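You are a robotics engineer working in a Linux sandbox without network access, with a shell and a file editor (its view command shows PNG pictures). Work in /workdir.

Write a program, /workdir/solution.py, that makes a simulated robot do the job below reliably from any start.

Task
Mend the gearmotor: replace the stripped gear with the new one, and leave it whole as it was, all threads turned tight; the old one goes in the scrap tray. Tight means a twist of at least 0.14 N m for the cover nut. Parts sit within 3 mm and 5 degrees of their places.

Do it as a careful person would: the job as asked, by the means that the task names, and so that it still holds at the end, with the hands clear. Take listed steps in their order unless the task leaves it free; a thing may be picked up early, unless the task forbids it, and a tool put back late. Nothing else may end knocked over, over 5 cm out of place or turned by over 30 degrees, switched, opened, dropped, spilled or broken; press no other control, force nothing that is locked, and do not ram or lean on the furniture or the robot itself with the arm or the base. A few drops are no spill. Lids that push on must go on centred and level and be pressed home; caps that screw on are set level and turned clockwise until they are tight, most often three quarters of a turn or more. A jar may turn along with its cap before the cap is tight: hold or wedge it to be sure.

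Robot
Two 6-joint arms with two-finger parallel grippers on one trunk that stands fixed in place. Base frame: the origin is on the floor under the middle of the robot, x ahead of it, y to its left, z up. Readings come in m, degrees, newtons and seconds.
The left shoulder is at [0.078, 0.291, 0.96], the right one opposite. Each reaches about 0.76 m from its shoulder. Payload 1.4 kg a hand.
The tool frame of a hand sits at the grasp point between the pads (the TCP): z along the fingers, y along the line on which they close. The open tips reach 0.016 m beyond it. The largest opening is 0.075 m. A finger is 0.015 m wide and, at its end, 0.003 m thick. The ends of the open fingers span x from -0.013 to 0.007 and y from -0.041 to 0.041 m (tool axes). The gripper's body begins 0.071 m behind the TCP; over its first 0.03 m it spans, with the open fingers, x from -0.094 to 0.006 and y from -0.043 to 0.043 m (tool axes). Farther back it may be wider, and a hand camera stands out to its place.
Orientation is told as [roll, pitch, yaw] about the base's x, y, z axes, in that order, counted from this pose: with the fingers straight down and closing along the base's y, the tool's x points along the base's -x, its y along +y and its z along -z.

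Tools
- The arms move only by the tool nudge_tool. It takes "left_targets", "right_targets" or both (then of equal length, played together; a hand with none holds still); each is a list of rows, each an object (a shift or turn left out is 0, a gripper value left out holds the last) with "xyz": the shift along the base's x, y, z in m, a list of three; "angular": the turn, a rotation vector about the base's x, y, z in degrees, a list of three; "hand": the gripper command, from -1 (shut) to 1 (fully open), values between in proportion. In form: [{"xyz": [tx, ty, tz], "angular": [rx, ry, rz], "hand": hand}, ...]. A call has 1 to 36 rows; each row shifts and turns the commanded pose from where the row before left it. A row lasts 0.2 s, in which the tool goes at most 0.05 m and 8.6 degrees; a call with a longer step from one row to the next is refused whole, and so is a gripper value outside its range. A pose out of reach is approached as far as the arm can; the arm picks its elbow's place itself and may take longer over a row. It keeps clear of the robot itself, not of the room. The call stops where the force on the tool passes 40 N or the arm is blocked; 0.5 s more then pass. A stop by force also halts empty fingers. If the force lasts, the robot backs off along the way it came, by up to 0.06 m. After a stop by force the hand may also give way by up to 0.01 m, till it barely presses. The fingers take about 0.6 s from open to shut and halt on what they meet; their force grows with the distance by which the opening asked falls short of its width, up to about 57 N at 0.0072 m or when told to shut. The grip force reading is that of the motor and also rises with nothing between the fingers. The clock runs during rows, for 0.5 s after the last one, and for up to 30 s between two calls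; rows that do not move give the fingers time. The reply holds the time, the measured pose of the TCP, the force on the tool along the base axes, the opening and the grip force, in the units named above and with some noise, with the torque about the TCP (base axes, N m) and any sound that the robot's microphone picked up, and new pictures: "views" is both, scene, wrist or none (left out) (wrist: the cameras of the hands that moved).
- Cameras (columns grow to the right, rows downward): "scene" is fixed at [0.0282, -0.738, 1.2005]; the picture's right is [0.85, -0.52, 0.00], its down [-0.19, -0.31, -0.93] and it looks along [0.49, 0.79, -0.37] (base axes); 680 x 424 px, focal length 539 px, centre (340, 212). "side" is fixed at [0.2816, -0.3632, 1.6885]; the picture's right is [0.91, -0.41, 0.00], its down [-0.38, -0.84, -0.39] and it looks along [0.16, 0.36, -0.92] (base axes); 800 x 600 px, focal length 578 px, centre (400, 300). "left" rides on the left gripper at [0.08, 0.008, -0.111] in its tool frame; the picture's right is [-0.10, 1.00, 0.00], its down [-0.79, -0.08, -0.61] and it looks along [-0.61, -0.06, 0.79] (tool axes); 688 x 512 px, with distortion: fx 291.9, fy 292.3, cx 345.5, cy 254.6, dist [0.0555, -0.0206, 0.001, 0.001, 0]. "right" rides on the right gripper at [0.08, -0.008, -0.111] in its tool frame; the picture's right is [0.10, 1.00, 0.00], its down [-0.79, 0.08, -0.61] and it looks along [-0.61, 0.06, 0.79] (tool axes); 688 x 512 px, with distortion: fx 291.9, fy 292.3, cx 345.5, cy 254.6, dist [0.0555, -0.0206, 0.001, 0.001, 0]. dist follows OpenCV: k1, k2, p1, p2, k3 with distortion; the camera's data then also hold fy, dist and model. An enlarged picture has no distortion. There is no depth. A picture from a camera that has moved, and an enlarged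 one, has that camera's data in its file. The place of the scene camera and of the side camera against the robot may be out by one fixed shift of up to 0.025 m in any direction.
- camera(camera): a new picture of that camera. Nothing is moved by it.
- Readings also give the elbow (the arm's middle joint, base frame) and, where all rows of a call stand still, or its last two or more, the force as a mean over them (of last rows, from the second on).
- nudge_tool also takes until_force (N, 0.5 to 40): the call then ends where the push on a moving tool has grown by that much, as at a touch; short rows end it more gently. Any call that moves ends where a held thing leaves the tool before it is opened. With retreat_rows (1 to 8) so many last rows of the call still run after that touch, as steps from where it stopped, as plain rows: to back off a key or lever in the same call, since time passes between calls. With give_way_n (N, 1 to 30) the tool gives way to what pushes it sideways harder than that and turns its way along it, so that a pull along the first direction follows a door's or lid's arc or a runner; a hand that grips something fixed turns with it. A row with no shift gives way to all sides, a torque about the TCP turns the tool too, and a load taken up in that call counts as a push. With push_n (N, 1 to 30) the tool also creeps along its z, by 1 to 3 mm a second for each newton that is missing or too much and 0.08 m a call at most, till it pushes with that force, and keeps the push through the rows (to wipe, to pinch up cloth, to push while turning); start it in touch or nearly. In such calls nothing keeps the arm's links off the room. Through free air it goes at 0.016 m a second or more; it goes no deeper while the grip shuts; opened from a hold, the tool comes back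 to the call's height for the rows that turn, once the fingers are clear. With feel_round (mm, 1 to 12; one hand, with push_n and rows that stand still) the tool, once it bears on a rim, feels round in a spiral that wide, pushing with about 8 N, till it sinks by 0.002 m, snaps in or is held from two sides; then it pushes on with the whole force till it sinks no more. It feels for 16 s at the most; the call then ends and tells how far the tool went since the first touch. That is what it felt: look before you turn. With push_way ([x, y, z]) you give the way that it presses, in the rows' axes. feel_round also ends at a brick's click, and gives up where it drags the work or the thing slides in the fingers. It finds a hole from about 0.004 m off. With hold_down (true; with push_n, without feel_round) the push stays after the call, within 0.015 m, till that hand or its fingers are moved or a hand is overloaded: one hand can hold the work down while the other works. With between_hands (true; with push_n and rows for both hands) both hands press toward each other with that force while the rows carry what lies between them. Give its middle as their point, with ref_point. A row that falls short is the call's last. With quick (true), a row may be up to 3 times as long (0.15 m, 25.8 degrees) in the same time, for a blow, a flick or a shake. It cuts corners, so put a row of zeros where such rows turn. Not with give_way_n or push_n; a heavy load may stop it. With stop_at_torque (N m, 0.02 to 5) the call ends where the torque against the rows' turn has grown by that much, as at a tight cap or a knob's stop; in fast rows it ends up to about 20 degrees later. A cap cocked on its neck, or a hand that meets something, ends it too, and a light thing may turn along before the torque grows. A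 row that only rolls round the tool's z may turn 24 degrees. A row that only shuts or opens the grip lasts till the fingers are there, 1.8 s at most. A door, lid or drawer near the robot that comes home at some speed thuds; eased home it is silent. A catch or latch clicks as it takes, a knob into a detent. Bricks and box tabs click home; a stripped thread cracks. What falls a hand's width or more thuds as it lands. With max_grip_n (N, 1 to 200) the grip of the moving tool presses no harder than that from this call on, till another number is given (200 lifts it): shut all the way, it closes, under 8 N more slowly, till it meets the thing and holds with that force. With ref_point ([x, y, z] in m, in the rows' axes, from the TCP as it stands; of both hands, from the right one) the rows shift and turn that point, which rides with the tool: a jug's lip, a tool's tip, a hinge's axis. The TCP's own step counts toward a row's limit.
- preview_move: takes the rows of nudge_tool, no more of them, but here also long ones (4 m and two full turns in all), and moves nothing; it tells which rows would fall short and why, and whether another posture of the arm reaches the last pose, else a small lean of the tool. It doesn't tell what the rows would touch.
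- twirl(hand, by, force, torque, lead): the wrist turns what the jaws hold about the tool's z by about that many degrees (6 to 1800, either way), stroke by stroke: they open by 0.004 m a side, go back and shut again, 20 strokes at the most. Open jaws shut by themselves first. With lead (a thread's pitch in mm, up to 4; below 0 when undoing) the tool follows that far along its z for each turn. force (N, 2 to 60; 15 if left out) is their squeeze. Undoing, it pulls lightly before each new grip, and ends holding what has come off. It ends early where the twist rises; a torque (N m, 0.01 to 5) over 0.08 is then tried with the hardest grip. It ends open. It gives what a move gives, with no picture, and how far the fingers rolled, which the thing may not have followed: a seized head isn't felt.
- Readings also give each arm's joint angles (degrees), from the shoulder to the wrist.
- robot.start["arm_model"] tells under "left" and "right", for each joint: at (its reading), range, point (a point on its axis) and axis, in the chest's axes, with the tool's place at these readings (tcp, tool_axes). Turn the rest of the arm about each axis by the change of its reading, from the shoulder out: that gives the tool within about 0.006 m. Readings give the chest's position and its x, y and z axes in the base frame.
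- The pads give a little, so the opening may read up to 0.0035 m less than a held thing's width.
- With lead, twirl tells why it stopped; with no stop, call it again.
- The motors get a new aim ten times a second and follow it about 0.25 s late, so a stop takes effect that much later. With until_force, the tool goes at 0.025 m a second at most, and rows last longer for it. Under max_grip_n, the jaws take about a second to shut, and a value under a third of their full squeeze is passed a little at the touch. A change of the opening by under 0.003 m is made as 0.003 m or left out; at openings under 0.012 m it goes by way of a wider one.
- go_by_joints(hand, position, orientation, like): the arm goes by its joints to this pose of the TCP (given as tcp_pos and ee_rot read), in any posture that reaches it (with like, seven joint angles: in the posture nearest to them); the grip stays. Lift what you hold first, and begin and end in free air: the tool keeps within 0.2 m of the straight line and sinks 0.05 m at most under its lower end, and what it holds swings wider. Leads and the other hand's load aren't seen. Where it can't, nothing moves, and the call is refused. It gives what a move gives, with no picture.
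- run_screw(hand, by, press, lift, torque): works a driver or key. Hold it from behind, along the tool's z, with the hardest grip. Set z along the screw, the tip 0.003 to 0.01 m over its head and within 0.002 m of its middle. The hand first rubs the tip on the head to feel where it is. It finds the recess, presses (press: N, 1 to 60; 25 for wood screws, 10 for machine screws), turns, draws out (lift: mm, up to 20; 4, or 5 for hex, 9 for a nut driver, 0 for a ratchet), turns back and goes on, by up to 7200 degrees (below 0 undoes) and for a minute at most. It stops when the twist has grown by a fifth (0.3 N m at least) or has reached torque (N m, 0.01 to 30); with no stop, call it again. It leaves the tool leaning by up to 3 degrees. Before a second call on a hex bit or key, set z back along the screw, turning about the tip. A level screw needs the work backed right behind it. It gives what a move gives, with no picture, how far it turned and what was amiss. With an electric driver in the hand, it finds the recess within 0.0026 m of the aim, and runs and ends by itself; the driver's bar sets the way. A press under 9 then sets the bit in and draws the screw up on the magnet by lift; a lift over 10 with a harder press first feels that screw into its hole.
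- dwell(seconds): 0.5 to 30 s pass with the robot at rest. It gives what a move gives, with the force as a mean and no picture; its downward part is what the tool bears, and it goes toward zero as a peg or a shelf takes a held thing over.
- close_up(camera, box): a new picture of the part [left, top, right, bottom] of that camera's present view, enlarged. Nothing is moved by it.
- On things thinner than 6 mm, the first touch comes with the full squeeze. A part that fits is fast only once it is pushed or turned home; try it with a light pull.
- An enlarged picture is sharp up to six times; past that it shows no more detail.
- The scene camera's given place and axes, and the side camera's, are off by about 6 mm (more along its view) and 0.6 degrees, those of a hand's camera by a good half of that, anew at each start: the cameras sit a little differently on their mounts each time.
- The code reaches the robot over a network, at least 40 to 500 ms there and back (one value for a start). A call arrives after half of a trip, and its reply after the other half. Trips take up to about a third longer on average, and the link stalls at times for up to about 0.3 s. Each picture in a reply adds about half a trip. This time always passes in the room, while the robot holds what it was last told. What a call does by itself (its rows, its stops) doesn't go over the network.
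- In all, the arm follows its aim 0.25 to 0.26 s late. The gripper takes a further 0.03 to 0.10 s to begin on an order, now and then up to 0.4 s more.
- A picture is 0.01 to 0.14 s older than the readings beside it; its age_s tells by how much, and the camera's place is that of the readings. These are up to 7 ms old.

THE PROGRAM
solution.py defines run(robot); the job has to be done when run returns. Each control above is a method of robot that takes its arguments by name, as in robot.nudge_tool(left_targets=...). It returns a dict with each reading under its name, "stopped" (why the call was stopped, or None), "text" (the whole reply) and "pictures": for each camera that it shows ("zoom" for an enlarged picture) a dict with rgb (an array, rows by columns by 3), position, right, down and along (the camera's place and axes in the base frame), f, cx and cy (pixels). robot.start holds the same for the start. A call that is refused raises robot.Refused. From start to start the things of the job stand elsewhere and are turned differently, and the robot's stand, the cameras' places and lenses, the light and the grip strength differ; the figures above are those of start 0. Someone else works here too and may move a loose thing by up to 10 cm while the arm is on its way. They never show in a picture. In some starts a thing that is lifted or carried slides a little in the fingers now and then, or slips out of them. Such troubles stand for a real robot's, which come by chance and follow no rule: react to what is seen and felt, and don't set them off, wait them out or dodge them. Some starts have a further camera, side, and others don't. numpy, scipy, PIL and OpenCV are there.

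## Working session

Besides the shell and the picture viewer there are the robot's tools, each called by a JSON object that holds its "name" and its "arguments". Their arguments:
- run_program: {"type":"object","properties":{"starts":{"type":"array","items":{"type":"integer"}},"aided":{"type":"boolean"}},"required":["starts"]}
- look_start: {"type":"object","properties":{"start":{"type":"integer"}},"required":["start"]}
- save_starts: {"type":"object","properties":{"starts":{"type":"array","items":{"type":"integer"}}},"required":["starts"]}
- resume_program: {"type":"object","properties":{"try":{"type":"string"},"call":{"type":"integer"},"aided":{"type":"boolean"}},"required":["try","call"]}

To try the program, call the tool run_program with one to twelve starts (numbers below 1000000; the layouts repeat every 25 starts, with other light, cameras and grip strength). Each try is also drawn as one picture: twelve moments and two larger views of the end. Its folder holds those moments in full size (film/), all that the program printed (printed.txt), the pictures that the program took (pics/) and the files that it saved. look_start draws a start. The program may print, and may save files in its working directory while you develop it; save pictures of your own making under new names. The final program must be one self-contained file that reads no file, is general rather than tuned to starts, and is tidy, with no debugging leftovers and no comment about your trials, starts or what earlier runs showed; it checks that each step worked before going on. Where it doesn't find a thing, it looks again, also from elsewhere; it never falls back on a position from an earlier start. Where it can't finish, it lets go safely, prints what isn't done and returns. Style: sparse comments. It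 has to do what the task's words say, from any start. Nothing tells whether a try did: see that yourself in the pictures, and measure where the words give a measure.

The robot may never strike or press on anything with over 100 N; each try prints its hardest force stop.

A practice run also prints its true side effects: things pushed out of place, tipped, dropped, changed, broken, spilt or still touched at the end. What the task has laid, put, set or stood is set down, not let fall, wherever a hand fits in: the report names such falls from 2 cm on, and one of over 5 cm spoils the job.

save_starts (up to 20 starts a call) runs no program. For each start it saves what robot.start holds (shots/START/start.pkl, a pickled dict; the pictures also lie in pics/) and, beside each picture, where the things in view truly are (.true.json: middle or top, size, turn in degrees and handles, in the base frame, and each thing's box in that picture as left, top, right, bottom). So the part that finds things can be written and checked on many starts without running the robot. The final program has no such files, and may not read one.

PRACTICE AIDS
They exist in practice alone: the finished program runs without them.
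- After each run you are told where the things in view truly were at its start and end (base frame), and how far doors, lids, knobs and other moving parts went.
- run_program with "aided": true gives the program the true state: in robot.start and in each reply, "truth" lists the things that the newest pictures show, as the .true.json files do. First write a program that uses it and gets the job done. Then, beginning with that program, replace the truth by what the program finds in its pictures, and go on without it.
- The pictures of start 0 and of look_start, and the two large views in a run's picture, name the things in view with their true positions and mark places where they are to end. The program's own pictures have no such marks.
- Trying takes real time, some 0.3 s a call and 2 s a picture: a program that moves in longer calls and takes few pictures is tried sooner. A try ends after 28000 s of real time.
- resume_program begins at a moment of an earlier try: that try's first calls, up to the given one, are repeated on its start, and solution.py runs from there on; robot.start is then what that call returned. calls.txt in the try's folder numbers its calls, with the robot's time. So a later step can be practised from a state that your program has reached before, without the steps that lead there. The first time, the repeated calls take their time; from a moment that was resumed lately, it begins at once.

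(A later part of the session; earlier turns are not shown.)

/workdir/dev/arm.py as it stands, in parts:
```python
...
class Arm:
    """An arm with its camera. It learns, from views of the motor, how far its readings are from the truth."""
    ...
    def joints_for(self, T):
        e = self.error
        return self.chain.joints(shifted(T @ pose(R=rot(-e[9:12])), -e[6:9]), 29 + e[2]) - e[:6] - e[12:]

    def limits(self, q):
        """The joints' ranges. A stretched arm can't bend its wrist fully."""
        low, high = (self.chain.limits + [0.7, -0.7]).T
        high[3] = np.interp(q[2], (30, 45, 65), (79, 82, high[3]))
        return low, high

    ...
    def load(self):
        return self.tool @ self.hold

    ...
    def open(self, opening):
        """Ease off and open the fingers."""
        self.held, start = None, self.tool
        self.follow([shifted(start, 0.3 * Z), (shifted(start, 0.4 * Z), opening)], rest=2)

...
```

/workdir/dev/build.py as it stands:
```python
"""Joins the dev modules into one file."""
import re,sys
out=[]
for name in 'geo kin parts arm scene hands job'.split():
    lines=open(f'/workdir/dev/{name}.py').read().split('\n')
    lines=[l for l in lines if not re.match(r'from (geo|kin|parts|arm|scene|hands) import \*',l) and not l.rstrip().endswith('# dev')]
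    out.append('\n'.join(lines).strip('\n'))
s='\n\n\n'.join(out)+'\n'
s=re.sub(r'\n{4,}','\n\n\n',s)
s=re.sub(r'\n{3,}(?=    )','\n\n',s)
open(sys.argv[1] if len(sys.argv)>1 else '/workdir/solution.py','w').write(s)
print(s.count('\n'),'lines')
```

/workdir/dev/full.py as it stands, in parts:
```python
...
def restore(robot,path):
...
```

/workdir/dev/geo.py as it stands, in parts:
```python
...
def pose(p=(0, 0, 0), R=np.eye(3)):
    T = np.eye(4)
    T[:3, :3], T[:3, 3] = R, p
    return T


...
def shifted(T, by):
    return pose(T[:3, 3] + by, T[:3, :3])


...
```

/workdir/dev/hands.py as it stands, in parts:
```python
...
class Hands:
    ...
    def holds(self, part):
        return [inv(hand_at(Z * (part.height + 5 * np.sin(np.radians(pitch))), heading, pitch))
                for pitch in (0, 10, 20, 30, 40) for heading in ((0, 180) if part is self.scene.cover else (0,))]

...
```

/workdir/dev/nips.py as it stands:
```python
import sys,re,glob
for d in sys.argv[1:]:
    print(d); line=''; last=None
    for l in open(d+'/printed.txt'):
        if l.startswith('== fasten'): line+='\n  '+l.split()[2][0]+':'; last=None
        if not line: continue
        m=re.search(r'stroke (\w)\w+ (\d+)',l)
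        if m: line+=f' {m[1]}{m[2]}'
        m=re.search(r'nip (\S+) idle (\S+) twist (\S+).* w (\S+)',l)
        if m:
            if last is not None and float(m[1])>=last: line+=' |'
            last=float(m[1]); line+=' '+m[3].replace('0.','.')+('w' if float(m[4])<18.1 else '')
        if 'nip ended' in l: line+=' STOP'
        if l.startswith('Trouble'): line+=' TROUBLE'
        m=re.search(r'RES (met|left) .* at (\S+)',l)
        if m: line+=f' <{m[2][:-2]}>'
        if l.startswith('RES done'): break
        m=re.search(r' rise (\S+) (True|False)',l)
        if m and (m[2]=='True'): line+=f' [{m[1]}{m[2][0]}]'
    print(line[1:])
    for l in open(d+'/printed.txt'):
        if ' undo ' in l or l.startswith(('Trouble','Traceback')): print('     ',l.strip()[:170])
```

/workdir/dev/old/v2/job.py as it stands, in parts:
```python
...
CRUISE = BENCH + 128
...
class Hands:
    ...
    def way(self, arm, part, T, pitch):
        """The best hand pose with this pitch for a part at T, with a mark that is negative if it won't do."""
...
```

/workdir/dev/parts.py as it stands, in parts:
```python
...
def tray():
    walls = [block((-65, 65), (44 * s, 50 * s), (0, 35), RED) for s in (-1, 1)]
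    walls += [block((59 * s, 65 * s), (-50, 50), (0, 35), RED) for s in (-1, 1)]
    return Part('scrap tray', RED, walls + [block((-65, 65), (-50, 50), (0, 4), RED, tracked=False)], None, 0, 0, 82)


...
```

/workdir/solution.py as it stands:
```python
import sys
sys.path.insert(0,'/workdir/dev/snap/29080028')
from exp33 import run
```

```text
RES first nut undo idle 0.00 start -64.0 -0.25@-64.0 -0.22@-63.0 -0.16@-63.0 -0.06@-63.0 -0.11@-62.0 -0.25@-62.0 -0.26@-58.0 -0.20@-52.0 end -52.0
   choose second nut r0:1.95 r10:1.70 r20:1.40 r30:-0.20
   fix right True  0.85 maha 3.1 dtool [0.54 1.48 1.16] [ 0.26 -0.16  0.21] [-0. 28. 91. 57. 91. -2.]
   fix right True  0.9 maha 3.0 dtool [ 1.62  0.42 -0.14] [-0.13 -0.26  0.22] [   6.   16.  109.   52.   91. -113.]
   fix right True  0.85 maha 4.7 dtool [1.18 1.67 2.35] [ 0.31 -0.44  0.21] [ -8.  16. 108.  52.  91. 109.]
   stroke right 0 -116 119
RES met second nut at -86.0
RES second nut undo idle -0.02 start -86.0 -0.17@-86.0 -0.14@-85.0 -0.10@-85.0 -0.07@-85.0 -0.21@-84.0 -0.27@-82.0 -0.22@-76.0 -0.20@-71.0 end -71.0
DONE



.............................................................................................................................................................................................................................................................................................................................................................................................................................................................................................................................................................................................................................................................................................................................................................................................................................................................................................................................................................................................................................................................................................................................................................................................................................................................................................................................................................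...............................................................................................................................................................................................

start 317: the program ran to its end; ended at 526 s after 270 calls; force stops 0; side effects: none; picture: runs/048_start317/film.png
truly, at the start (base frame, m): new gear middle [0.452, -0.302, 0.747], turned 170.0 degrees; black gear middle [0.475, -0.176, 0.807], turned -135.0 degrees; blue gear middle [0.456, -0.194, 0.814], turned -135.0 degrees; gold gear middle [0.437, -0.214, 0.821], turned -135.0 degrees; output gear middle [0.416, -0.234, 0.839], turned -135.0 degrees; gear cover plate middle [0.453, -0.198, 0.841], turned -135.0 degrees; cover nut middle [0.522, -0.128, 0.845], turned -135.0 degrees; cover nut middle [0.383, -0.267, 0.845], turned -135.0 degrees; stripped gear middle [0.493, -0.158, 0.8], turned -135.0 degrees; scrap tray top [0.184, -0.467, 0.744], turned -135.0 degrees; scrap tray middle [0.184, -0.467, 0.757], turned -135.0 degrees; leaflet middle [0.544, -0.46, 0.873], turned -129.0 degrees
truly, at the end (base frame, m): new gear middle [0.452, -0.302, 0.747], turned 170.0 degrees; black gear middle [0.539, -0.241, 0.747], turned 161.0 degrees; blue gear middle [0.421, -0.356, 0.747], turned 119.0 degrees; gold gear middle [0.449, 0.01, 0.747], turned 146.0 degrees; output gear middle [0.314, -0.131, 0.758], turned -90.0 degrees; gear cover plate middle [0.398, -0.133, 0.748], turned -135.0 degrees; cover nut middle [0.424, -0.035, 0.746], turned 123.0 degrees; cover nut middle [0.345, -0.345, 0.746], turned -101.0 degrees; stripped gear middle [0.493, -0.158, 0.8], turned -135.0 degrees; scrap tray top [0.184, -0.467, 0.744], turned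 -135.0 degrees; scrap tray middle [0.184, -0.467, 0.757], turned -135.0 degrees; leaflet middle [0.544, -0.46, 0.873], turned -129.0 degrees
 stripped gear l40:0.91
   choose stripped gear r0:1.24 r10:1.56 r20:1.60 r30:1.47 r40:1.45
   choose stripped gear 
   choose stripped gear 
Trouble: the stripped gear can't be brought within reach.
   choose stripped gear 
   choose stripped gear 
   choose stripped gear 
   choose stripped gear 
   choose stripped gear 
   choose stripped gear 
   choose stripped gear 
   choose stripped gear 
   choose stripped gear 
   choose stripped gear 
   choose stripped gear 
   choose stripped gear l40:0.91
   choose stripped gear r0:1.24 r10:1.56 r20:1.60 r30:1.47 r40:1.45
   choose stripped gear 
   choose stripped gear 
Trouble: the stripped gear can't be brought within reach.
Traceback (most recent call last):
  File "/workdir/dev/snap/29080028/exp33.py", line 17, in run
    h.insist(*step)
    ~~~~~~~~^^^^^^^
  File "/workdir/dev/snap/29080028/job.py", line 333, in insist
    raise Lost(f'the {part.name} could not be dealt with')
arm.Lost: the stripped gear could not be dealt with



...........................................................................................................................................................................................................................................................................................................................................................................................................................................................................................................................................................................................................................................................................................................................................................................................................................................................................................................................................................................................................................................................................................................................................................................................................................................................................................................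.................................................................................................................................................................................................................................................

start 301: the program ran to its end; ended at 1531 s after 802 calls; force stops 0; side effects: none; picture: runs/048_start301/film.png
truly, at the start (base frame, m): new gear middle [0.468, -0.029, 0.747], turned -23.0 degrees; black gear middle [0.46, 0.211, 0.807], turned -90.0 degrees; blue gear middle [0.46, 0.185, 0.814], turned -90.0 degrees; gold gear middle [0.46, 0.158, 0.821], turned -90.0 degrees; output gear middle [0.46, 0.129, 0.839], turned -90.0 degrees; gear cover plate middle [0.46, 0.18, 0.841], turned -90.0 degrees; cover nut middle [0.46, 0.278, 0.845], turned -90.0 degrees; cover nut middle [0.46, 0.082, 0.845], turned -90.0 degrees; stripped gear middle [0.46, 0.237, 0.8], turned -90.0 degrees; scrap tray top [0.46, -0.2, 0.744], turned -90.0 degrees; scrap tray middle [0.46, -0.2, 0.757], turned -90.0 degrees
truly, at the end (base frame, m): new gear middle [0.46, 0.237, 0.8], turned -82.0 degrees; black gear middle [0.46, 0.211, 0.807], turned -88.0 degrees; blue gear middle [0.46, 0.185, 0.814], turned -152.0 degrees; gold gear middle [0.46, 0.158, 0.821], turned -83.0 degrees; output gear middle [0.46, 0.129, 0.839], turned -92.0 degrees; gear cover plate middle [0.46, 0.181, 0.841], turned -90.0 degrees; cover nut middle [0.46, 0.278, 0.845], turned -82.0 degrees; cover nut middle [0.46, 0.082, 0.845], turned -168.0 degrees; stripped gear middle [0.454, -0.201, 0.751], turned -24.0 degrees; scrap tray top [0.46, -0.2, 0.744], turned -90.0 degrees; scrap tray middle [0.46, -0.2, 0.757], turned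 -90.0 degrees
eft True  0.9 maha 0.8 dtool [ 0.18 -0.1   1.3 ] [-0.03 -0.14 -0.01] [   3.   25.   95.   57.   88. -109.]
   fix left True  0.9 maha 0.7 dtool [ 0.41 -0.01  0.23] [-0.03 -0.07 -0.01] [ -8.  27.  93.  59.  88. 109.]
   stroke left 0 -118 112
RES met first nut at -94.0
RES first nut undo idle -0.03 start -94.0 -0.12@-93.0 -0.10@-93.0 -0.16@-93.0 -0.24@-92.0 -0.28@-87.0 -0.24@-82.0 end -82.0
   choose second nut l0:0.60 l10:1.65 l20:1.40 l30:1.15 l40:0.90 r30:0.00 r40:0.15
   fix left True  0.93 maha 2.0 dtool [-0.16  1.6  -0.54] [0.21 0.15 0.34] [-28.  42.  68.  58.  87.   0.]
   fix left True  0.86 maha 0.6 dtool [ 1.01 -0.7   0.28] [-0.16 -0.22 -0.06] [ -27.   42.   67.   71.   97. -109.]
   fix left True  0.85 maha 3.3 dtool [ 1.91  0.87 -0.78] [ 0.17 -0.33 -0.15] [-30.  43.  66.  73.  79. 109.]
   stroke left 10 -139 81
RES met second nut at 178.0
RES second nut undo idle 0.00 start 178.0 -0.16@178.0 -0.13@179.0 -0.27@179.0 -0.34@-179.0 -0.35@-174.0 -0.31@-169.0 end -168.0
DONE



..........................................................................................................................................................................................................................................................................................................................................................................................................................................................................................................................................................................................................................................................................................................................................................................................................................................................................................................................................................................................................................................................................................................................................................................................................................................................................................................................................................................................................................................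..................................................................................................................

start 309: the program ran to its end; ended at 1328 s after 783 calls; force stops 0; side effects: none; picture: runs/048_start309/film.png
truly, at the start (base frame, m): new gear middle [0.54, 0.04, 0.747], turned -20.0 degrees; black gear middle [0.46, 0.161, 0.807], turned -90.0 degrees; blue gear middle [0.46, 0.135, 0.814], turned -90.0 degrees; gold gear middle [0.46, 0.108, 0.821], turned -90.0 degrees; output gear middle [0.46, 0.079, 0.839], turned -90.0 degrees; gear cover plate middle [0.46, 0.13, 0.841], turned -90.0 degrees; cover nut middle [0.46, 0.228, 0.845], turned -90.0 degrees; cover nut middle [0.46, 0.032, 0.845], turned -90.0 degrees; stripped gear middle [0.46, 0.187, 0.8], turned -90.0 degrees; scrap tray top [0.46, -0.25, 0.744], turned -90.0 degrees; scrap tray middle [0.46, -0.25, 0.757], turned -90.0 degrees; leaflet middle [0.711, 0.109, 0.873], turned -85.0 degrees
truly, at the end (base frame, m): new gear middle [0.46, 0.187, 0.8], turned -69.0 degrees; black gear middle [0.46, 0.161, 0.807], turned -82.0 degrees; blue gear middle [0.46, 0.135, 0.814], turned -94.0 degrees; gold gear middle [0.46, 0.108, 0.821], turned -96.0 degrees; output gear middle [0.46, 0.079, 0.839], turned -38.0 degrees; gear cover plate middle [0.46, 0.131, 0.841], turned -90.0 degrees; cover nut middle [0.46, 0.228, 0.845], turned -84.0 degrees; cover nut middle [0.46, 0.032, 0.845], turned -118.0 degrees; stripped gear middle [0.455, -0.25, 0.751], turned -68.0 degrees; scrap tray top [0.46, -0.25, 0.744], turned -90.0 degrees; scrap tray middle [0.46, -0.25, 0.757], turned -90.0 degrees
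  1.99] [-0.11 -0.33  0.04] [  -4.   31.   88.   63.   89. -109.]
   fix left True  0.81 maha 0.7 dtool [ 1.14 -0.45  0.28] [-0.17 -0.24  0.06] [-16.  30.  89.  62.  89. 109.]
   stroke left 0 -125 105
RES met first nut at -101.0
RES first nut undo idle -0.02 start -101.0 -0.15@-101.0 -0.08@-101.0 -0.09@-100.0 -0.30@-99.0 -0.30@-95.0 -0.32@-90.0 -0.22@-85.0 end -84.0
   choose second nut l0:-0.10 l10:1.15 l20:1.05 l30:0.90 l40:0.70 r20:0.00 r30:0.45 r40:0.45
   fix left True  0.89 maha 2.4 dtool [-0.17  1.69 -1.98] [0.34 0.22 0.23] [-34.  53.  49.  69.  88.  10.]
   fix left True  0.88 maha 1.4 dtool [-1.24 -1.15  0.03] [-0.1   0.16 -0.13] [-32.  54.  46.  80.  99. -83.]
   fix left True  0.89 maha 2.6 dtool [ 1.08  1.74 -0.59] [ 0.31 -0.14 -0.01] [-35.  53.  47.  82.  80. 105.]
   stroke left 10 -139 51
RES met second nut at -133.0
RES second nut undo idle -0.01 start -133.0 -0.18@-133.0 -0.09@-133.0 -0.13@-132.0 -0.25@-132.0 -0.35@-129.0 -0.28@-124.0 -0.22@-119.0 end -118.0
DONE



.........................................................................................................................................................................................................................................................................................................................................................................................................................................................................................................................................................................................................................................................................................................................................................................................................................................................................................................................................................................................................................................................................................................................................................................................................................................................................................................................................................................................................................................................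...................................................................................................
```

```bash
cd /workdir; python dev/build.py; python dev/nips.py runs/048_* | cut -c1-230 | grep -v "^      Trouble: the stripped"
```

```text
1822 lines
runs/048_start300
  f: l20 [0.30T] .07 .11 .13 .27 .32 .36 <2>
  s: r30 [0.09T] .23 .13 .17 .19 .15 .12 .25 .22 .28 <-22>
  f: l10 <2> .24 .27 .33 .36 <-15>
  s: r30 <-22> .11 .10 .25 .29 .31 .34 .25 .17 .14 .15 <-31>
  f: l10 <-15> .20 .18 .23 .37 .42 <-20>
  s: r30 <-31> .08 .10 .15 .19 .14 .18 .20 .22 .18 .21 .15 <-71>
      Trouble: stopped in row 8 (left hand): the held thing left the tool; the commanded pose is now the measured one.
      RES first nut undo idle -0.01 start -20.0 -0.17@-19.0 -0.12@-19.0 -0.17@-18.0 -0.30@-16.0 -0.24@-11.0 -0.25@-6.0 end -6.0
      RES second nut undo idle 0.00 start -70.0 -0.25@-70.0 -0.32@-69.0 -0.54@-67.0 -0.26@-66.0 -0.20@-65.0 -0.15@-65.0 -0.10@-64.0 -0.23@-64.0 -0.30@-63.0 end -62.0
runs/048_start301
  f: l0 [0.51T] .13 .17 .13 .25 .33 .34 .37 <-75>
  s: l10 [0.10T] .12 .14 .15 .20 .22 .26 .29 .34 .40 <-174>
  f: l0 <-75> .20 .33 .33 .36 <-90>
  s: l10 <-174> .16 .15 .24 .40 .45 <-179>
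  f: l0 <-90> .18 .15 .21 .44 .44 <-94>
  s: l10 <-179> .30 .22 .18 .25 .43 .44 <178>
      Trouble: stopped in row 9 (left hand): the held thing left the tool; the commanded pose is now the measured one.
      Trouble: stopped in row 6 (left hand): the held thing left the tool; the commanded pose is now the measured one.
      Trouble: stopped in row 9 (left hand): the held thing left the tool; the commanded pose is now the measured one.
      Trouble: stopped in row 7 (left hand): the held thing left the tool; the commanded pose is now the measured one.
      RES first nut undo idle -0.03 start -94.0 -0.12@-93.0 -0.10@-93.0 -0.16@-93.0 -0.24@-92.0 -0.28@-87.0 -0.24@-82.0 end -82.0
      RES second nut undo idle 0.00 start 178.0 -0.16@178.0 -0.13@179.0 -0.27@179.0 -0.34@-179.0 -0.35@-174.0 -0.31@-169.0 end -168.0
runs/048_start303
  f: l10 [0.20T] .10 .09 .19 .13 .17 .27 .29 .28 .34 .40 <176>
  s: l30 [0.11T] .08 .13 .24 .19 .24 .30 .27 .13 .03 .07 <-34>
  f: l10 <176> .15 .10 .29 .38 .38 <174>
  s: l30 <-34> .05 .09 .12 .13 .14 .20 .24 .13 .08 .22 .36 <-61>
  f: l10 <174> .18 .14 .22 .36 .41 <172>
  s: l30 <-61> .32 .14 .11 .17 .27 .31 .25 .21 .16 <-65>
      RES first nut undo idle -0.01 start 172.0 -0.15@173.0 -0.18@173.0 -0.11@173.0 -0.25@174.0 -0.35@176.0 -0.27@-180.0 -0.24@-175.0 end -175.0
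      RES second nut undo idle -0.03 start -65.0 0.04@-65.0 -0.13@-65.0 -0.24@-64.0 -0.31@-63.0 -0.29@-62.0 -0.18@-61.0 -0.02@-61.0 -0.11@-61.0 -0.16@-60.0 end -60.0
runs/048_start308
  f: l0 [0.42T] .02 .01 .08 .13 .18 .22 .22 .29 .31 .30 .20 .11 <-3>
  s: l10 [0.20T] .23 .28 .30 .40 <-121>
  f: l0 <-3> .08 .16 .27 .29 .41 <-14>
  s: l10 <-121> .11 .03 .20 .28 .31 .21 .16 .07 .14 .24 .33 <-125>
  f: l0 <-14> .20 .19 .05 .14 .30 .39 <-18>
  s: l10 <-125> .21 .09 .09 .27 .33 .32 .20 .16 .07 <-128>
      RES first nut undo idle 0.00 start -18.0 -0.11@-18.0 -0.20@-17.0 -0.27@-16.0 -0.24@-11.0 -0.18@-5.0 end -5.0
      RES second nut undo idle 0.01 start -128.0 -0.07@-128.0 -0.12@-128.0 -0.24@-127.0 -0.31@-126.0 -0.27@-121.0 -0.27@-116.0 end -116.0
runs/048_start309
  f: l0 [0.00T] .13 .18 .20 .18 .11 .15 .25 .30 .34 .37 <-95>
  s: l10 [0.27T] .12 .17 .13 .18 .24 .28 .29 .36 .34 <-128>
  f: l0 <-95> .18 .09 .20 .30 .32 .25 .18 .10 .12 .23 <-99>
  s: l10 <-128> .09 .12 .32 .35 .29 .21 .16 .14 .20 .35 <-132>
  f: l0 <-99> .19 .12 .15 .27 .41 .30 <-101>
  s: l10 <-132> .19 .10 .20 .34 .34 <-133>
      Trouble: stopped in row 8 (left hand): the held thing left the tool; the commanded pose is now the measured one.
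      Trouble: the fingers missed the new gear.
      RES first nut undo idle -0.02 start -101.0 -0.15@-101.0 -0.08@-101.0 -0.09@-100.0 -0.30@-99.0 -0.30@-95.0 -0.32@-90.0 -0.22@-85.0 end -84.0
      RES second nut undo idle -0.01 start -133.0 -0.18@-133.0 -0.09@-133.0 -0.13@-132.0 -0.25@-132.0 -0.35@-129.0 -0.28@-124.0 -0.22@-119.0 end -118.0
runs/048_start311
  f: l10 [0.20T] .09 .17 .19 .25 .31 .33 .28 .20 .14 .10 <-70>
  s: l20 [-0.02T] .01 .06 .17 .18 .21 .24 .22 .30 .31 .26 .19 <-104>
  f: l10 <-70> .23 .29 .26 .19 .11 .04 .10 .30 .33 <-85>
  s: l20 <-104> .10 .26 .25 .27 .20 .17 .13 .10 .23 .32 <-114>
  f: l10 <-85> .10 .17 .35 .37 <-86>
  s: l20 <-114> .08 .03 .16 .25 .29 .24 .20 .12 .06 .21 .38 .31 <-117>
      Trouble: the new gear is not where it was.
      Trouble: the new gear has shifted in the fingers.
      RES first nut undo idle 0.01 start -86.0 -0.35@-84.0 -0.28@-79.0 -0.21@-74.0 end -74.0
      RES second nut undo idle -0.02 start -117.0 -0.04@-117.0 -0.06@-116.0 -0.20@-116.0 -0.29@-115.0 -0.26@-114.0 -0.20@-113.0 -0.14@-113.0 -0.08@-113.0 -0.07@-112.0 end -112.
runs/048_start314
  f: l10 [0.30T] .20 .19 .19 .15 .19 .24 .30 .35 .33 .35 <-173>
  s: l30 [0.09T] .14 .18 .20 .12 .03 .17 .21 .32 .30 .33 <-137>
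  f: l10 <-172> .15 .22 .33 .35 .29 .13 .10 .15 .28 .35 <-176>
  s: l30 <-137> .02 .11 .29 .33 .24 .17 .07 .09 .27 .32 .31 <-141>
  f: l10 <-176> .10 .12 .29 .35 .35 <-178>
  s: l30 <-141> .04 .10 .17 .29 .29 .25 .14 .04 .13 .28 .31 <-144>
      RES first nut undo idle 0.00 start -178.0 -0.25@-177.0 -0.12@-177.0 -0.08@-177.0 -0.13@-176.0 -0.29@-176.0 -0.32@-172.0 -0.27@-167.0 -0.28@-162.0 end -162.0
      RES second nut undo idle -0.01 start -144.0 -0.12@-144.0 -0.04@-144.0 -0.11@-144.0 -0.22@-143.0 -0.30@-141.0 -0.26@-136.0 -0.22@-130.0 end -130.0
runs/048_start315
  f: l10 [0.10T] .10 .20 .21 .26 .30 .37 .39 <-179>
  s: l40 [-0.01T] .10 .11 .08 .07 .13 .18 .22 .25 .24 .28 <-123>
  f: l10 <-179> .22 .32 .31 .41 <166>
  s: l40 <-123> .13 .03 .17 .32 .30 .24 .20 .09 .15 .26 .27 <-128>
  f: l10 <166> .14 .13 .24 .39 .40 <162>
  s: l40 <-128> .12 .19 .05 .08 .20 .29 .27 .19 .13 .06 <-134>
      Trouble: the gold gear would not go down.
      RES first nut undo idle -0.04 start 162.0 -0.09@163.0 -0.08@163.0 -0.21@164.0 -0.26@164.0 -0.27@168.0 -0.20@173.0 -0.17@178.0 end 178.0
      RES second nut undo idle -0.03 start -134.0 -0.10@-134.0 -0.18@-133.0 -0.26@-132.0 -0.21@-131.0 -0.23@-131.0 -0.12@-130.0 -0.06@-130.0 -0.08@-130.0 -0.17@-129.0 end -129.
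runs/048_start316
  f: r20 [0.12T] .05 .11 .19 .28 .29 .29 .24 .18 .04 .12 .24 <-47>
  s: TROUBLE r0 [0.42T] .18 .26 .26 .15 .13 .11 .24 .31 .31 .28 <-80>
  f: r20 <-47> .22 .12 .14 .05 .10 .23 .25 .31 .24 <-61>
  s: r0 <-80> .10 .23 .31 .24 .17 .08 .11 .21 .39 .27 <-83>
  f: r20 <-61> .17 .27 .26 .21 .13 .05 .13 .26 .28 .27 <-64>
  s: r0 <-83> .06 .09 .22 .28 .20 .12 .00 .08 .18 .26 .23 <-86>
      Trouble: stopped in row 12 (right hand): the held thing left the tool; the commanded pose is now the measured one.
      Trouble: stopped in row 8 (right hand): the held thing left the tool; the commanded pose is now the measured one.
      Trouble: stopped in row 5 (right hand): the held thing left the tool; the commanded pose is now the measured one.
      RES first nut undo idle 0.00 start -64.0 -0.25@-64.0 -0.22@-63.0 -0.16@-63.0 -0.06@-63.0 -0.11@-62.0 -0.25@-62.0 -0.26@-58.0 -0.20@-52.0 end -52.0
      RES second nut undo idle -0.02 start -86.0 -0.17@-86.0 -0.14@-85.0 -0.10@-85.0 -0.07@-85.0 -0.21@-84.0 -0.27@-82.0 -0.22@-76.0 -0.20@-71.0 end -71.0
runs/048_start317

      Traceback (most recent call last):
runs/048_start319
  f: l10 [0.10T] .10 .19 .20 .24 .28 .33 .40 <-113>
  s: l30 [0.28T] .04 .17 .13 .20 .17 .18 .11 .15 .21 .28 <-121>
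  f: l10 <-113> .20 .25 .36 .37 <-128>
  s: l30 <-121> .21 .16 .19 .22 .35 .41 <-128>
  f: l10 <-128> .16 .10 .21 .35 .44 <-133>
  s: l30 <-128> .26 .22 .16 .10 .21 .31 .29 .24 .17 <-131>
      RES first nut undo idle -0.02 start -133.0 -0.15@-133.0 -0.09@-132.0 -0.20@-130.0 -0.07@-125.0 -0.07@-120.0 end -120.0
      RES second nut undo idle -0.01 start -131.0 -0.08@-131.0 -0.22@-130.0 -0.31@-127.0 -0.28@-122.0 -0.19@-117.0 end -117.0
runs/048_start323
  f: l10 [0.27T] .14 .16 .18 .24 .27 .30 .34 .41 <-93>
  s: r30 [-0.07T] .10 .07 .10 .18 .16 .19 .29 .28 .27 .54 <-89>
  f: l10 <-93> .20 .27 .28 .26 .31 .35 .20 .16 .12 .21 <-111>
  s: r30 <-89> .12 .04 .19 .24 .30 .26 .18 .09 .10 .22 .30 <-93>
  f: l10 <-111> .26 .20 .16 .16 .33 .37 <-113>
  s: r30 <-93> .22 .08 .13 .25 .34 .28 .25 .16 .09 <-96>
      RES first nut undo idle -0.01 start -113.0 -0.08@-113.0 -0.13@-113.0 -0.30@-112.0 -0.29@-108.0 -0.26@-103.0 -0.22@-98.0 end -98.0
      RES second nut undo idle -0.04 start -96.0 -0.07@-96.0 -0.04@-96.0 -0.14@-95.0 -0.28@-93.0 -0.24@-89.0 -0.21@-84.0 end -84.0
```

```bash
cd /workdir; grep -n "==\|Trouble\|STEP\|found\|tray\|follow\|lags" runs/048_start317/printed.txt | cut -c1-260 | head -60
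```

```text
14:   sight scrap tray met 0.46 d [12.43  9.41 -0.02  0.21 -0.77  0.68]
16:   sight scrap tray met 0.55 d [15.04 11.07 -0.01 -0.22 -0.86 12.52]
18:   sight scrap tray met 0.68 d [-12.28  14.07   0.01  -0.48  -0.52  -5.28]
20:   sight scrap tray met 0.3 d [13.37 -8.71 -0.03  0.58  0.49 -2.33]
22:   sight scrap tray met 0.54 d [19.   17.58 -0.01  0.73 -0.03 -6.81]
24:   sight scrap tray met 0.61 d [16.67 15.    0.    0.6   0.19  2.53]
26:   sight scrap tray met 0.87 d [ 6.15  1.87  0.02  0.11  0.19 -4.15]
28:   sight scrap tray met 0.79 d [-5.35 -1.12 -0.02  0.26 -0.23  5.8 ]
30:   sight scrap tray met 0.52 d [  3.85   7.44   0.12  -0.25   0.32 -14.2 ]
32:   sight scrap tray met 0.8 d [ 8.26  2.92 -0.01 -0.09  1.22 -4.3 ]
34:   sight scrap tray met 0.9 d [ 4.62  5.84 -0.02  0.29  1.3   5.75]
36:   sight scrap tray met 0.9 d [ 2.04 12.04 -0.02  0.25  1.34 15.73]
38:   found scrap tray [377.6    4.1   -0.02] tilt 1.4
141:   found new gear [73.57 73.27 -1.4 ] tilt 0.5
143:STEP 0 call 54
144:== remove first nut at 63.6
172:STEP 1 call 104
173:== remove second nut at 192.3
199:STEP 2 call 148
200:== remove cover at 318.7
213:STEP 3 call 169
214:== remove output gear at 349.0
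227:STEP 4 call 188
228:== remove gold gear at 378.0
241:STEP 5 call 207
242:== remove blue gear at 408.1
254:STEP 6 call 227
255:== remove black gear at 443.7
268:STEP 7 call 246
269:== scrap stripped gear at 476.2
285:Trouble: the stripped gear can't be brought within reach.
301:Trouble: the stripped gear can't be brought within reach.
317:Trouble: the stripped gear can't be brought within reach.
333:Trouble: the stripped gear can't be brought within reach.
349:Trouble: the stripped gear can't be brought within reach.
365:Trouble: the stripped gear can't be brought within reach.
381:Trouble: the stripped gear can't be brought within reach.
397:Trouble: the stripped gear can't be brought within reach.
413:Trouble: the stripped gear can't be brought within reach.
429:Trouble: the stripped gear can't be brought within reach.
445:Trouble: the stripped gear can't be brought within reach.
461:Trouble: the stripped gear can't be brought within reach.
```

View /workdir/runs/048_start317/film.png

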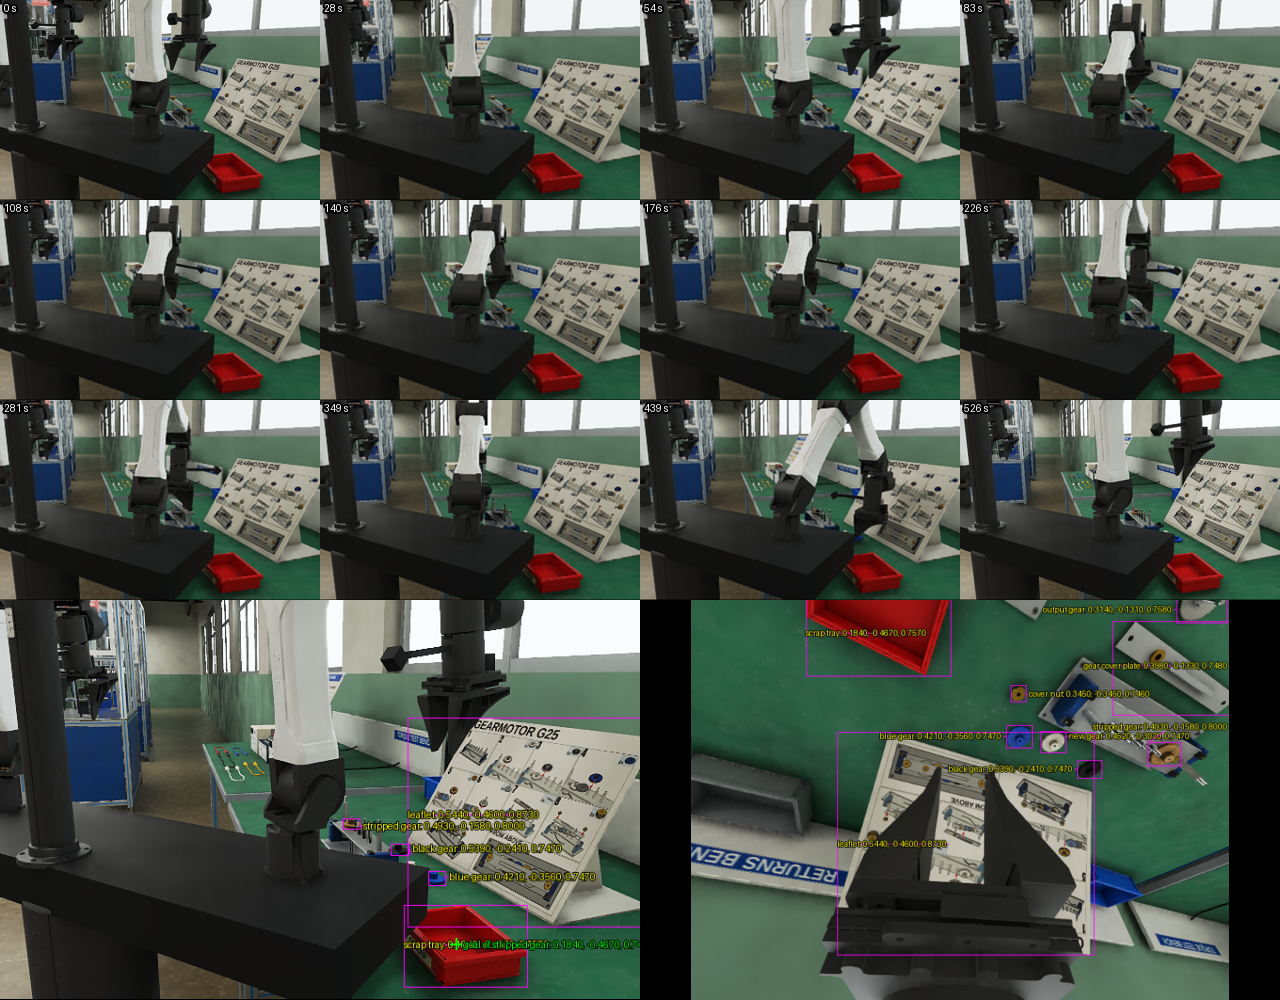

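```bash
cd /workdir; grep -n "follow:\|==\|Trouble" runs/046_start258/printed.txt | cut -c1-520 | head -12; grep -h "follow:" runs/0[234]*/printed.txt 2>/dev/null | grep -i "body\|itself" | cut -c1-400 | sort | uniq | head; cat dev/kin.py
```

```text
208:== remove first nut at 66.1
235:== remove second nut at 204.7
261:== remove cover at 317.9
275:== remove output gear at 348.2
289:== remove gold gear at 379.1
303:== remove blue gear at 407.6
317:== remove black gear at 439.3
331:== scrap stripped gear at 470.5
361:== refit new gear at 502.5
392:== refit black gear at 570.8
410:== refit blue gear at 603.5
427:== refit gold gear at 634.5
   follow: ['time: 575.0', "right hand out of reach, approached as far as the arm can: row 14 (row 14: the arm would meet the robot's body; short by 0.011 m and 1.0 degrees)", "right joints allow a turn about the tool's z of: [130.0, -130.0]"] q [ 38.78 -29.45 134.49  60.75  90.32  -2.83] cmd [ 40.72 -41.91 139.72  70.47  90.56   6.72] [-52.75 -27.71  -1.98]
   follow: ['time: 642.1', "right hand out of reach, approached as far as the arm can: row 14 (row 14: the arm would meet the robot's body; short by 0.01 m and 1.0 degrees)", "right joints allow a turn about the tool's z of: [130.0, -130.0]"] q [ 37.94 -29.64 134.48  61.18  90.71  -3.26] cmd [ 40.84 -41.94 139.71  70.52  90.55   6.87] [-52.7  -25.39  -2.3 ]
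   follow: ['time: 682.3', "left hand out of reach, approached as far as the arm can: row 5 (row 5: the arm would meet the robot's body; short by 0.007 m and 0.0 degrees)", "left joints allow a turn about the tool's z of: [100.0, 0.0]"] q [-52.3    8.44 137.96  17.3  114.82 -43.11] cmd [-51.67  13.95 138.36  13.16 113.81 -44.51] [ -0.71   0.1  -24.96]
   follow: ['time: 691.6', "left hand out of reach, approached as far as the arm can: row 4 (row 4: the arm would meet the robot's body; short by 0.006 m and 0.0 degrees)", "left joints allow a turn about the tool's z of: [100.0, 0.0]"] q [-52.44   8.08 138.26  17.81 115.49 -43.62] cmd [-51.56  13.88 138.46  13.18 113.9  -44.72] [  0.57  -2.07 -25.54]
   follow: ['time: 700.8', "left hand out of reach, approached as far as the arm can: row 4 (row 4: the arm would meet the robot's body; short by 0.007 m and 0.0 degrees)", "left joints allow a turn about the tool's z of: [100.0, 0.0]"] q [-52.58   8.   138.46  17.65 115.27 -43.8 ] cmd [-51.57  13.86 138.48  13.19 113.93 -44.78] [  1.82  -1.38 -25.03]
   follow: ['time: 710.1', "left hand out of reach, approached as far as the arm can: row 4 (row 4: the arm would meet the robot's body; short by 0.007 m and 0.0 degrees)", "left joints allow a turn about the tool's z of: [100.0, 0.0]"] q [-52.44   8.08 138.2   17.85 115.5  -43.43] cmd [-51.53  13.91 138.36  13.38 113.84 -44.77] [  0.22  -1.94 -25.71]
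   follow: ['time: 719.3', "left hand out of reach, approached as far as the arm can: row 4 (row 4: the arm would meet the robot's body; short by 0.007 m and 0.0 degrees)", "left joints allow a turn about the tool's z of: [100.0, 0.0]"] q [-52.31   8.1  138.3   17.65 115.28 -43.37] cmd [-51.54  13.86 138.41  13.34 113.89 -44.76] [  0.24  -1.82 -25.11]
   follow: ['time: 728.4', "left hand out of reach, approached as far as the arm can: row 4 (row 4: the arm would meet the robot's body; short by 0.007 m and 0.0 degrees)", "left joints allow a turn about the tool's z of: [100.0, 0.0]"] q [-52.01   7.9  138.62  17.47 114.91 -43.48] cmd [-51.57  13.8  138.52  13.2  113.89 -44.8 ] [  0.54  -3.03 -24.63]
   follow: ['time: 737.5', "left hand out of reach, approached as far as the arm can: row 4 (row 4: the arm would meet the robot's body; short by 0.006 m and 0.0 degrees)", "left joints allow a turn about the tool's z of: [100.0, 0.0]"] q [-52.57   8.27 138.18  17.74 115.54 -43.57] cmd [-51.59  13.81 138.4   13.44 113.88 -44.81] [  0.26  -1.34 -24.68]
   follow: ['time: 746.5', "left hand out of reach, approached as far as the arm can: row 4 (row 4: the arm would meet the robot's body; short by 0.006 m and 0.0 degrees)", "left joints allow a turn about the tool's z of: [100.0, 0.0]"] q [-52.22   8.13 138.32  17.53 114.93 -43.32] cmd [-51.53  13.82 138.39  13.42 113.82 -44.79] [  0.42  -1.41 -24.51]
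from geo import *
# ---------------------------------------------------------------- kinematics


class Chain:
    """One arm's links. Angles: azimuth, shoulder, elbow, wrist pitch, wrist tilt, roll."""

    def __init__(self, start, side):
        model = start['arm_model'][side]
        point = 1000 * (np.array(model['point']) + start['chest position'])
        tcp = 1000 * (np.array(model['tcp']) + start['chest position'])
        tool = np.array(model['tool_axes'])
        self.base = np.r_[point[0, :2], point[1, 2]]
        self.shoulder = norm(point[1] - self.base)
        self.upper, self.fore = norm(point[3] - point[1]), norm(point[4] - point[3])
        self.drop = norm(np.cross(point[4] - point[5], model['axis'][5]))
        self.wrist = np.array([tool[0] @ (point[6] - tcp), 0, tool[2] @ (point[5] - tcp)])
        self.bend = model['at'][3] - angle_between(point[3] - point[1], point[4] - point[3])
        self.limits = np.array(model['range'], float)[[0, 1, 3, 4, 5, 6]]
        if model['axis'][0][2] < 0:
            self.limits[0] = -self.limits[0, ::-1]

    def joints(self, T, elbow=0.0):
        """Joint angles for a tool pose. If it is too far off, the elbow stays bent by the given angle."""
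        wrist = apply(T, self.wrist) - self.base
        azimuth = np.arctan2(wrist[1], wrist[0])
        out = np.array([np.cos(azimuth), np.sin(azimuth), 0])
        across, z = np.array([-out[1], out[0], 0]), T[:3, 2]
        pitch = np.arctan2(z @ out, z[2]) % (2 * np.pi)
        r = wrist @ out - self.shoulder - self.drop * np.sin(pitch)
        h = wrist[2] - self.drop * np.cos(pitch)
        span = np.hypot(r, h)
        bend = np.arccos(np.clip((span ** 2 - self.upper ** 2 - self.fore ** 2) / (2 * self.upper * self.fore), -1, 1))
        bend = max(bend, np.radians(elbow - self.bend))
        lean = np.arctan2(r, h) - np.arctan2(self.fore * np.sin(bend), self.upper + self.fore * np.cos(bend))
        hinge = np.cos(pitch) * out - np.sin(pitch) * Z
        roll = np.arctan2(-T[:3, 1] @ hinge, T[:3, 0] @ hinge)
        q = np.degrees([azimuth, lean, bend, pitch - lean - bend, np.arcsin(np.clip(z @ across, -1, 1)), roll])
        return q + [0, 0, self.bend, -self.bend, 90, 0]

    def frames(self, q):
        """The tool pose for joint angles, with a point and the direction of each joint's axis."""
        links = [(self.base, Z, q[0]), (self.shoulder * X, Y, q[1]), (self.upper * Z, Y, q[2] - self.bend),
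                 (self.fore * Z, Y, q[3] + self.bend), (self.drop * Z, -X, q[4] - 90), (0 * Z, Z, q[5])]
        T, points, axes = np.eye(4), [], []
        for offset, axis, angle in links:
            T = T @ pose(offset, rot(axis * angle))
            points.append(T[:3, 3])
            axes.append(T[:3, :3] @ axis)
        return T @ pose(-self.wrist), np.array(points), np.array(axes)
```

```bash
cd /workdir; cat > /tmp/t17.py <<'E'
import sys; sys.path.insert(0,'/workdir/dev')
from full import *
class R:
    start=pickle.load(open('/workdir/shots/17/start.pkl','rb')); Refused=Exception
h=restore(R,'048_start317/state7.pkl'); sc=h.scene; arm=h.arms[1]; part=sc.old
print(sc.tray.T[:3,3],arm.chain.base,arm.chain.limits)
import arm as A
def slack(self,T):
    q=self.joints_for(T); low,high=self.limits(q); inward=-q[0]*np.sign(self.chain.base[1])
    return min((q-low).min(),(high-q).min(),q[2]-37,2.5*(high[3]-q[3])-4,68-inward)
for T in [sc.tray.T@pose([u,v,4]) for u in (0,-25,25) for v in (0,-12,12)]:
    print(T[:3,3])
    for hold in h.holds(part):
        old=A.Arm.slack; m0=h.way(arm,part,T,hold)[0]
        A.Arm.slack=slack; m,G=h.way(arm,part,T,hold); A.Arm.slack=old
        H=G@inv(hold); print('   ',round(m0,2),round(m,2),arm.joints_for(H).round(),arm.joints_for(shifted(H,Z*(CRUISE-T[2,3]))).round())
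E
python /tmp/t17.py
```

```text
[ 195.75 -468.55  740.  ] [  60.  -299.9  960. ] [[-148.  173.]
 [ -88.  118.]
 [   2.  175.]
 [ -88.   88.]
 [   2.  178.]
 [-118.  118.]]
[ 195.75 -468.55  744.  ]
    -9.0 1.1 [-62.  16. 143.  19.  91.  42.] [-62.  -4. 129.  53.  91.  42.]
    -9.0 0.8 [-54.  10. 149.   9.  93.  -9.] [-54. -11. 134.  45.  93.  -9.]
    -9.0 -9.0 [ -60.   13.  146.   26.  110. -106.] [ -60.   -7.  131.   60.  110. -106.]
    -9.0 -9.0 [ -68.   17.  142.   32.  118. -116.] [ -68.   -2.  128.   65.  118. -116.]
    -9.0 -9.0 [ -74.   25.  136.   41.  125. -127.] [ -74.    4.  125.   72.  125. -127.]
[ 204.34 -476.93  744.  ]
    -9.0 -0.54 [-63.  17. 142.  20.  91.  56.] [-63.  -3. 128.  53.  91.  56.]
    -9.0 -0.75 [-53.  12. 147.  10.  93.  -9.] [-53.  -8. 132.  45.  93.  -9.]
    -9.0 -3.36 [ -59.   15.  143.   26.  110. -105.] [ -59.   -5.  129.   60.  110. -105.]
    -9.0 -3.36 [-39.  14. 146.  21.  61.  96.] [-39.  -7. 132.  56.  61.  96.]
    -9.0 -3.5 [-32.  19. 143.  27.  52. 106.] [-32.  -2. 131.  61.  52. 106.]
[ 187.15 -460.17  744.  ]
    -9.0 0.63 [-53.  17. 142.  20.  91.  -9.] [-53.  -3. 128.  53.  91.  -9.]
    -9.0 -9.0 [-51.   8. 151.  20. 101. -97.] [-51. -13. 135.  58. 101. -97.]
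    -9.0 -9.0 [ -61.   11.  149.   25.  110. -107.] [ -61.  -10.  133.   61.  110. -107.]
    -9.0 -9.0 [ -69.   16.  144.   32.  118. -118.] [ -69.   -5.  131.   66.  118. -118.]
    -9.0 -9.0 [ -76.   23.  138.   40.  124. -129.] [ -76.    3.  127.   72.  124. -129.]
[ 178.3  -486.45  744.  ]
    -9.0 0.94 [-71.  15. 145.  19.  91.  63.] [-71.  -6. 131.  53.  91.  63.]
    -9.0 1.12 [-61.  11. 148.   9.  91.  -1.] [-61. -10. 133.  45.  91.  -1.]
    -9.0 -6.93 [-66.  10. 149.  16. 111. -82.] [-66. -11. 134.  53. 111. -82.]
    -9.0 -6.96 [-75.  12. 149.  18. 121. -91.] [-75. -10. 135.  54. 121. -91.]
    -9.0 -7.0 [-83.  11. 156.   6. 131. -82.] [-83. -15. 142.  47. 131. -82.]
[ 186.89 -494.83  744.  ]
    -9.0 1.06 [-70.  17. 142.  20.  91.  65.] [-70.  -3. 129.  53.  91.  65.]
    -9.0 1.29 [-62.  13. 146.  13.  84.  42.] [-62.  -7. 131.  47.  84.  42.]
    -9.0 1.01 [-65.  12. 147.  17. 111. -80.] [-65.  -8. 132.  52. 111. -80.]
    -9.0 0.78 [-74.  13. 147.  18. 121. -89.] [-74.  -8. 133.  53. 121. -89.]
    -9.0 -3.37 [-38.  18. 146.  21.  51.  98.] [-38.  -5. 133.  56.  51.  98.]
[ 169.7  -478.08  744.  ]
    -9.0 -1.23 [-61.  18. 141.  20.  91.  -2.] [-61.  -2. 127.  53.  91.  -2.]
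    -9.0 -4.64 [-62.   9. 151.   9.  92.  -2.] [-62. -12. 135.  46.  92.  -2.]
    -9.0 -9.0 [ -67.   13.  146.   28.  109. -114.] [ -67.   -7.  131.   63.  109. -114.]
    -9.0 -9.0 [ -75.   18.  141.   36.  117. -124.] [ -75.   -1.  128.   68.  117. -124.]
    -9.0 -9.0 [ -81.   26.  134.   45.  122. -134.] [ -81.    6.  124.   75.  122. -134.]
[ 213.2  -450.65  744.  ]
    -9.0 -0.89 [-36.  14. 146.  19.  91. -67.] [-36.  -7. 132.  54.  91. -67.]
    -9.0 0.97 [-47.  10. 150.   9.  94. -17.] [-47. -11. 134.  46.  94. -17.]
    -9.0 -8.04 [-42.   6. 155.   8.  73.  61.] [-42. -17. 138.  47.  73.  61.]
    -9.0 -8.09 [-33.   5. 158.   5.  63.  69.] [-33. -20. 142.  46.  63.  69.]
    -9.0 -8.22 [-23.   8. 160.   3.  52.  78.] [-23. -19. 144.  46.  52.  78.]
[ 221.79 -459.02  744.  ]
    -9.0 1.06 [-36.  14. 146.  19.  91. -82.] [-36.  -7. 132.  54.  91. -82.]
    -9.0 1.29 [-45.  12. 147.  15. 100. -60.] [-45.  -8. 132.  50. 100. -60.]
    -9.0 1.05 [-42.   8. 152.   9.  73.  61.] [-42. -14. 136.  46.  73.  61.]
    -9.0 0.78 [-34.   7. 156.   5.  63.  68.] [-34. -17. 140.  45.  63.  68.]
    -9.0 -2.32 [-24.  16. 148.  19.  51.  96.] [-24.  -7. 135.  55.  51.  96.]
[ 204.6  -442.27  744.  ]
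    -9.0 0.7 [-44.  16. 143.  20.  91. -15.] [-44.  -4. 129.  53.  91. -15.]
    -9.0 -5.19 [-47.   8. 153.   9.  94. -17.] [-47. -14. 137.  47.  94. -17.]
    -9.0 -9.0 [ -54.    9.  150.   22.  111. -100.] [ -54.  -12.  135.   59.  111. -100.]
    -9.0 -9.0 [ -62.   14.  147.   28.  119. -111.] [ -62.   -8.  133.   63.  119. -111.]
    -9.0 -9.0 [ -70.   21.  142.   35.  127. -122.] [ -70.   -1.  131.   69.  127. -122.]
```

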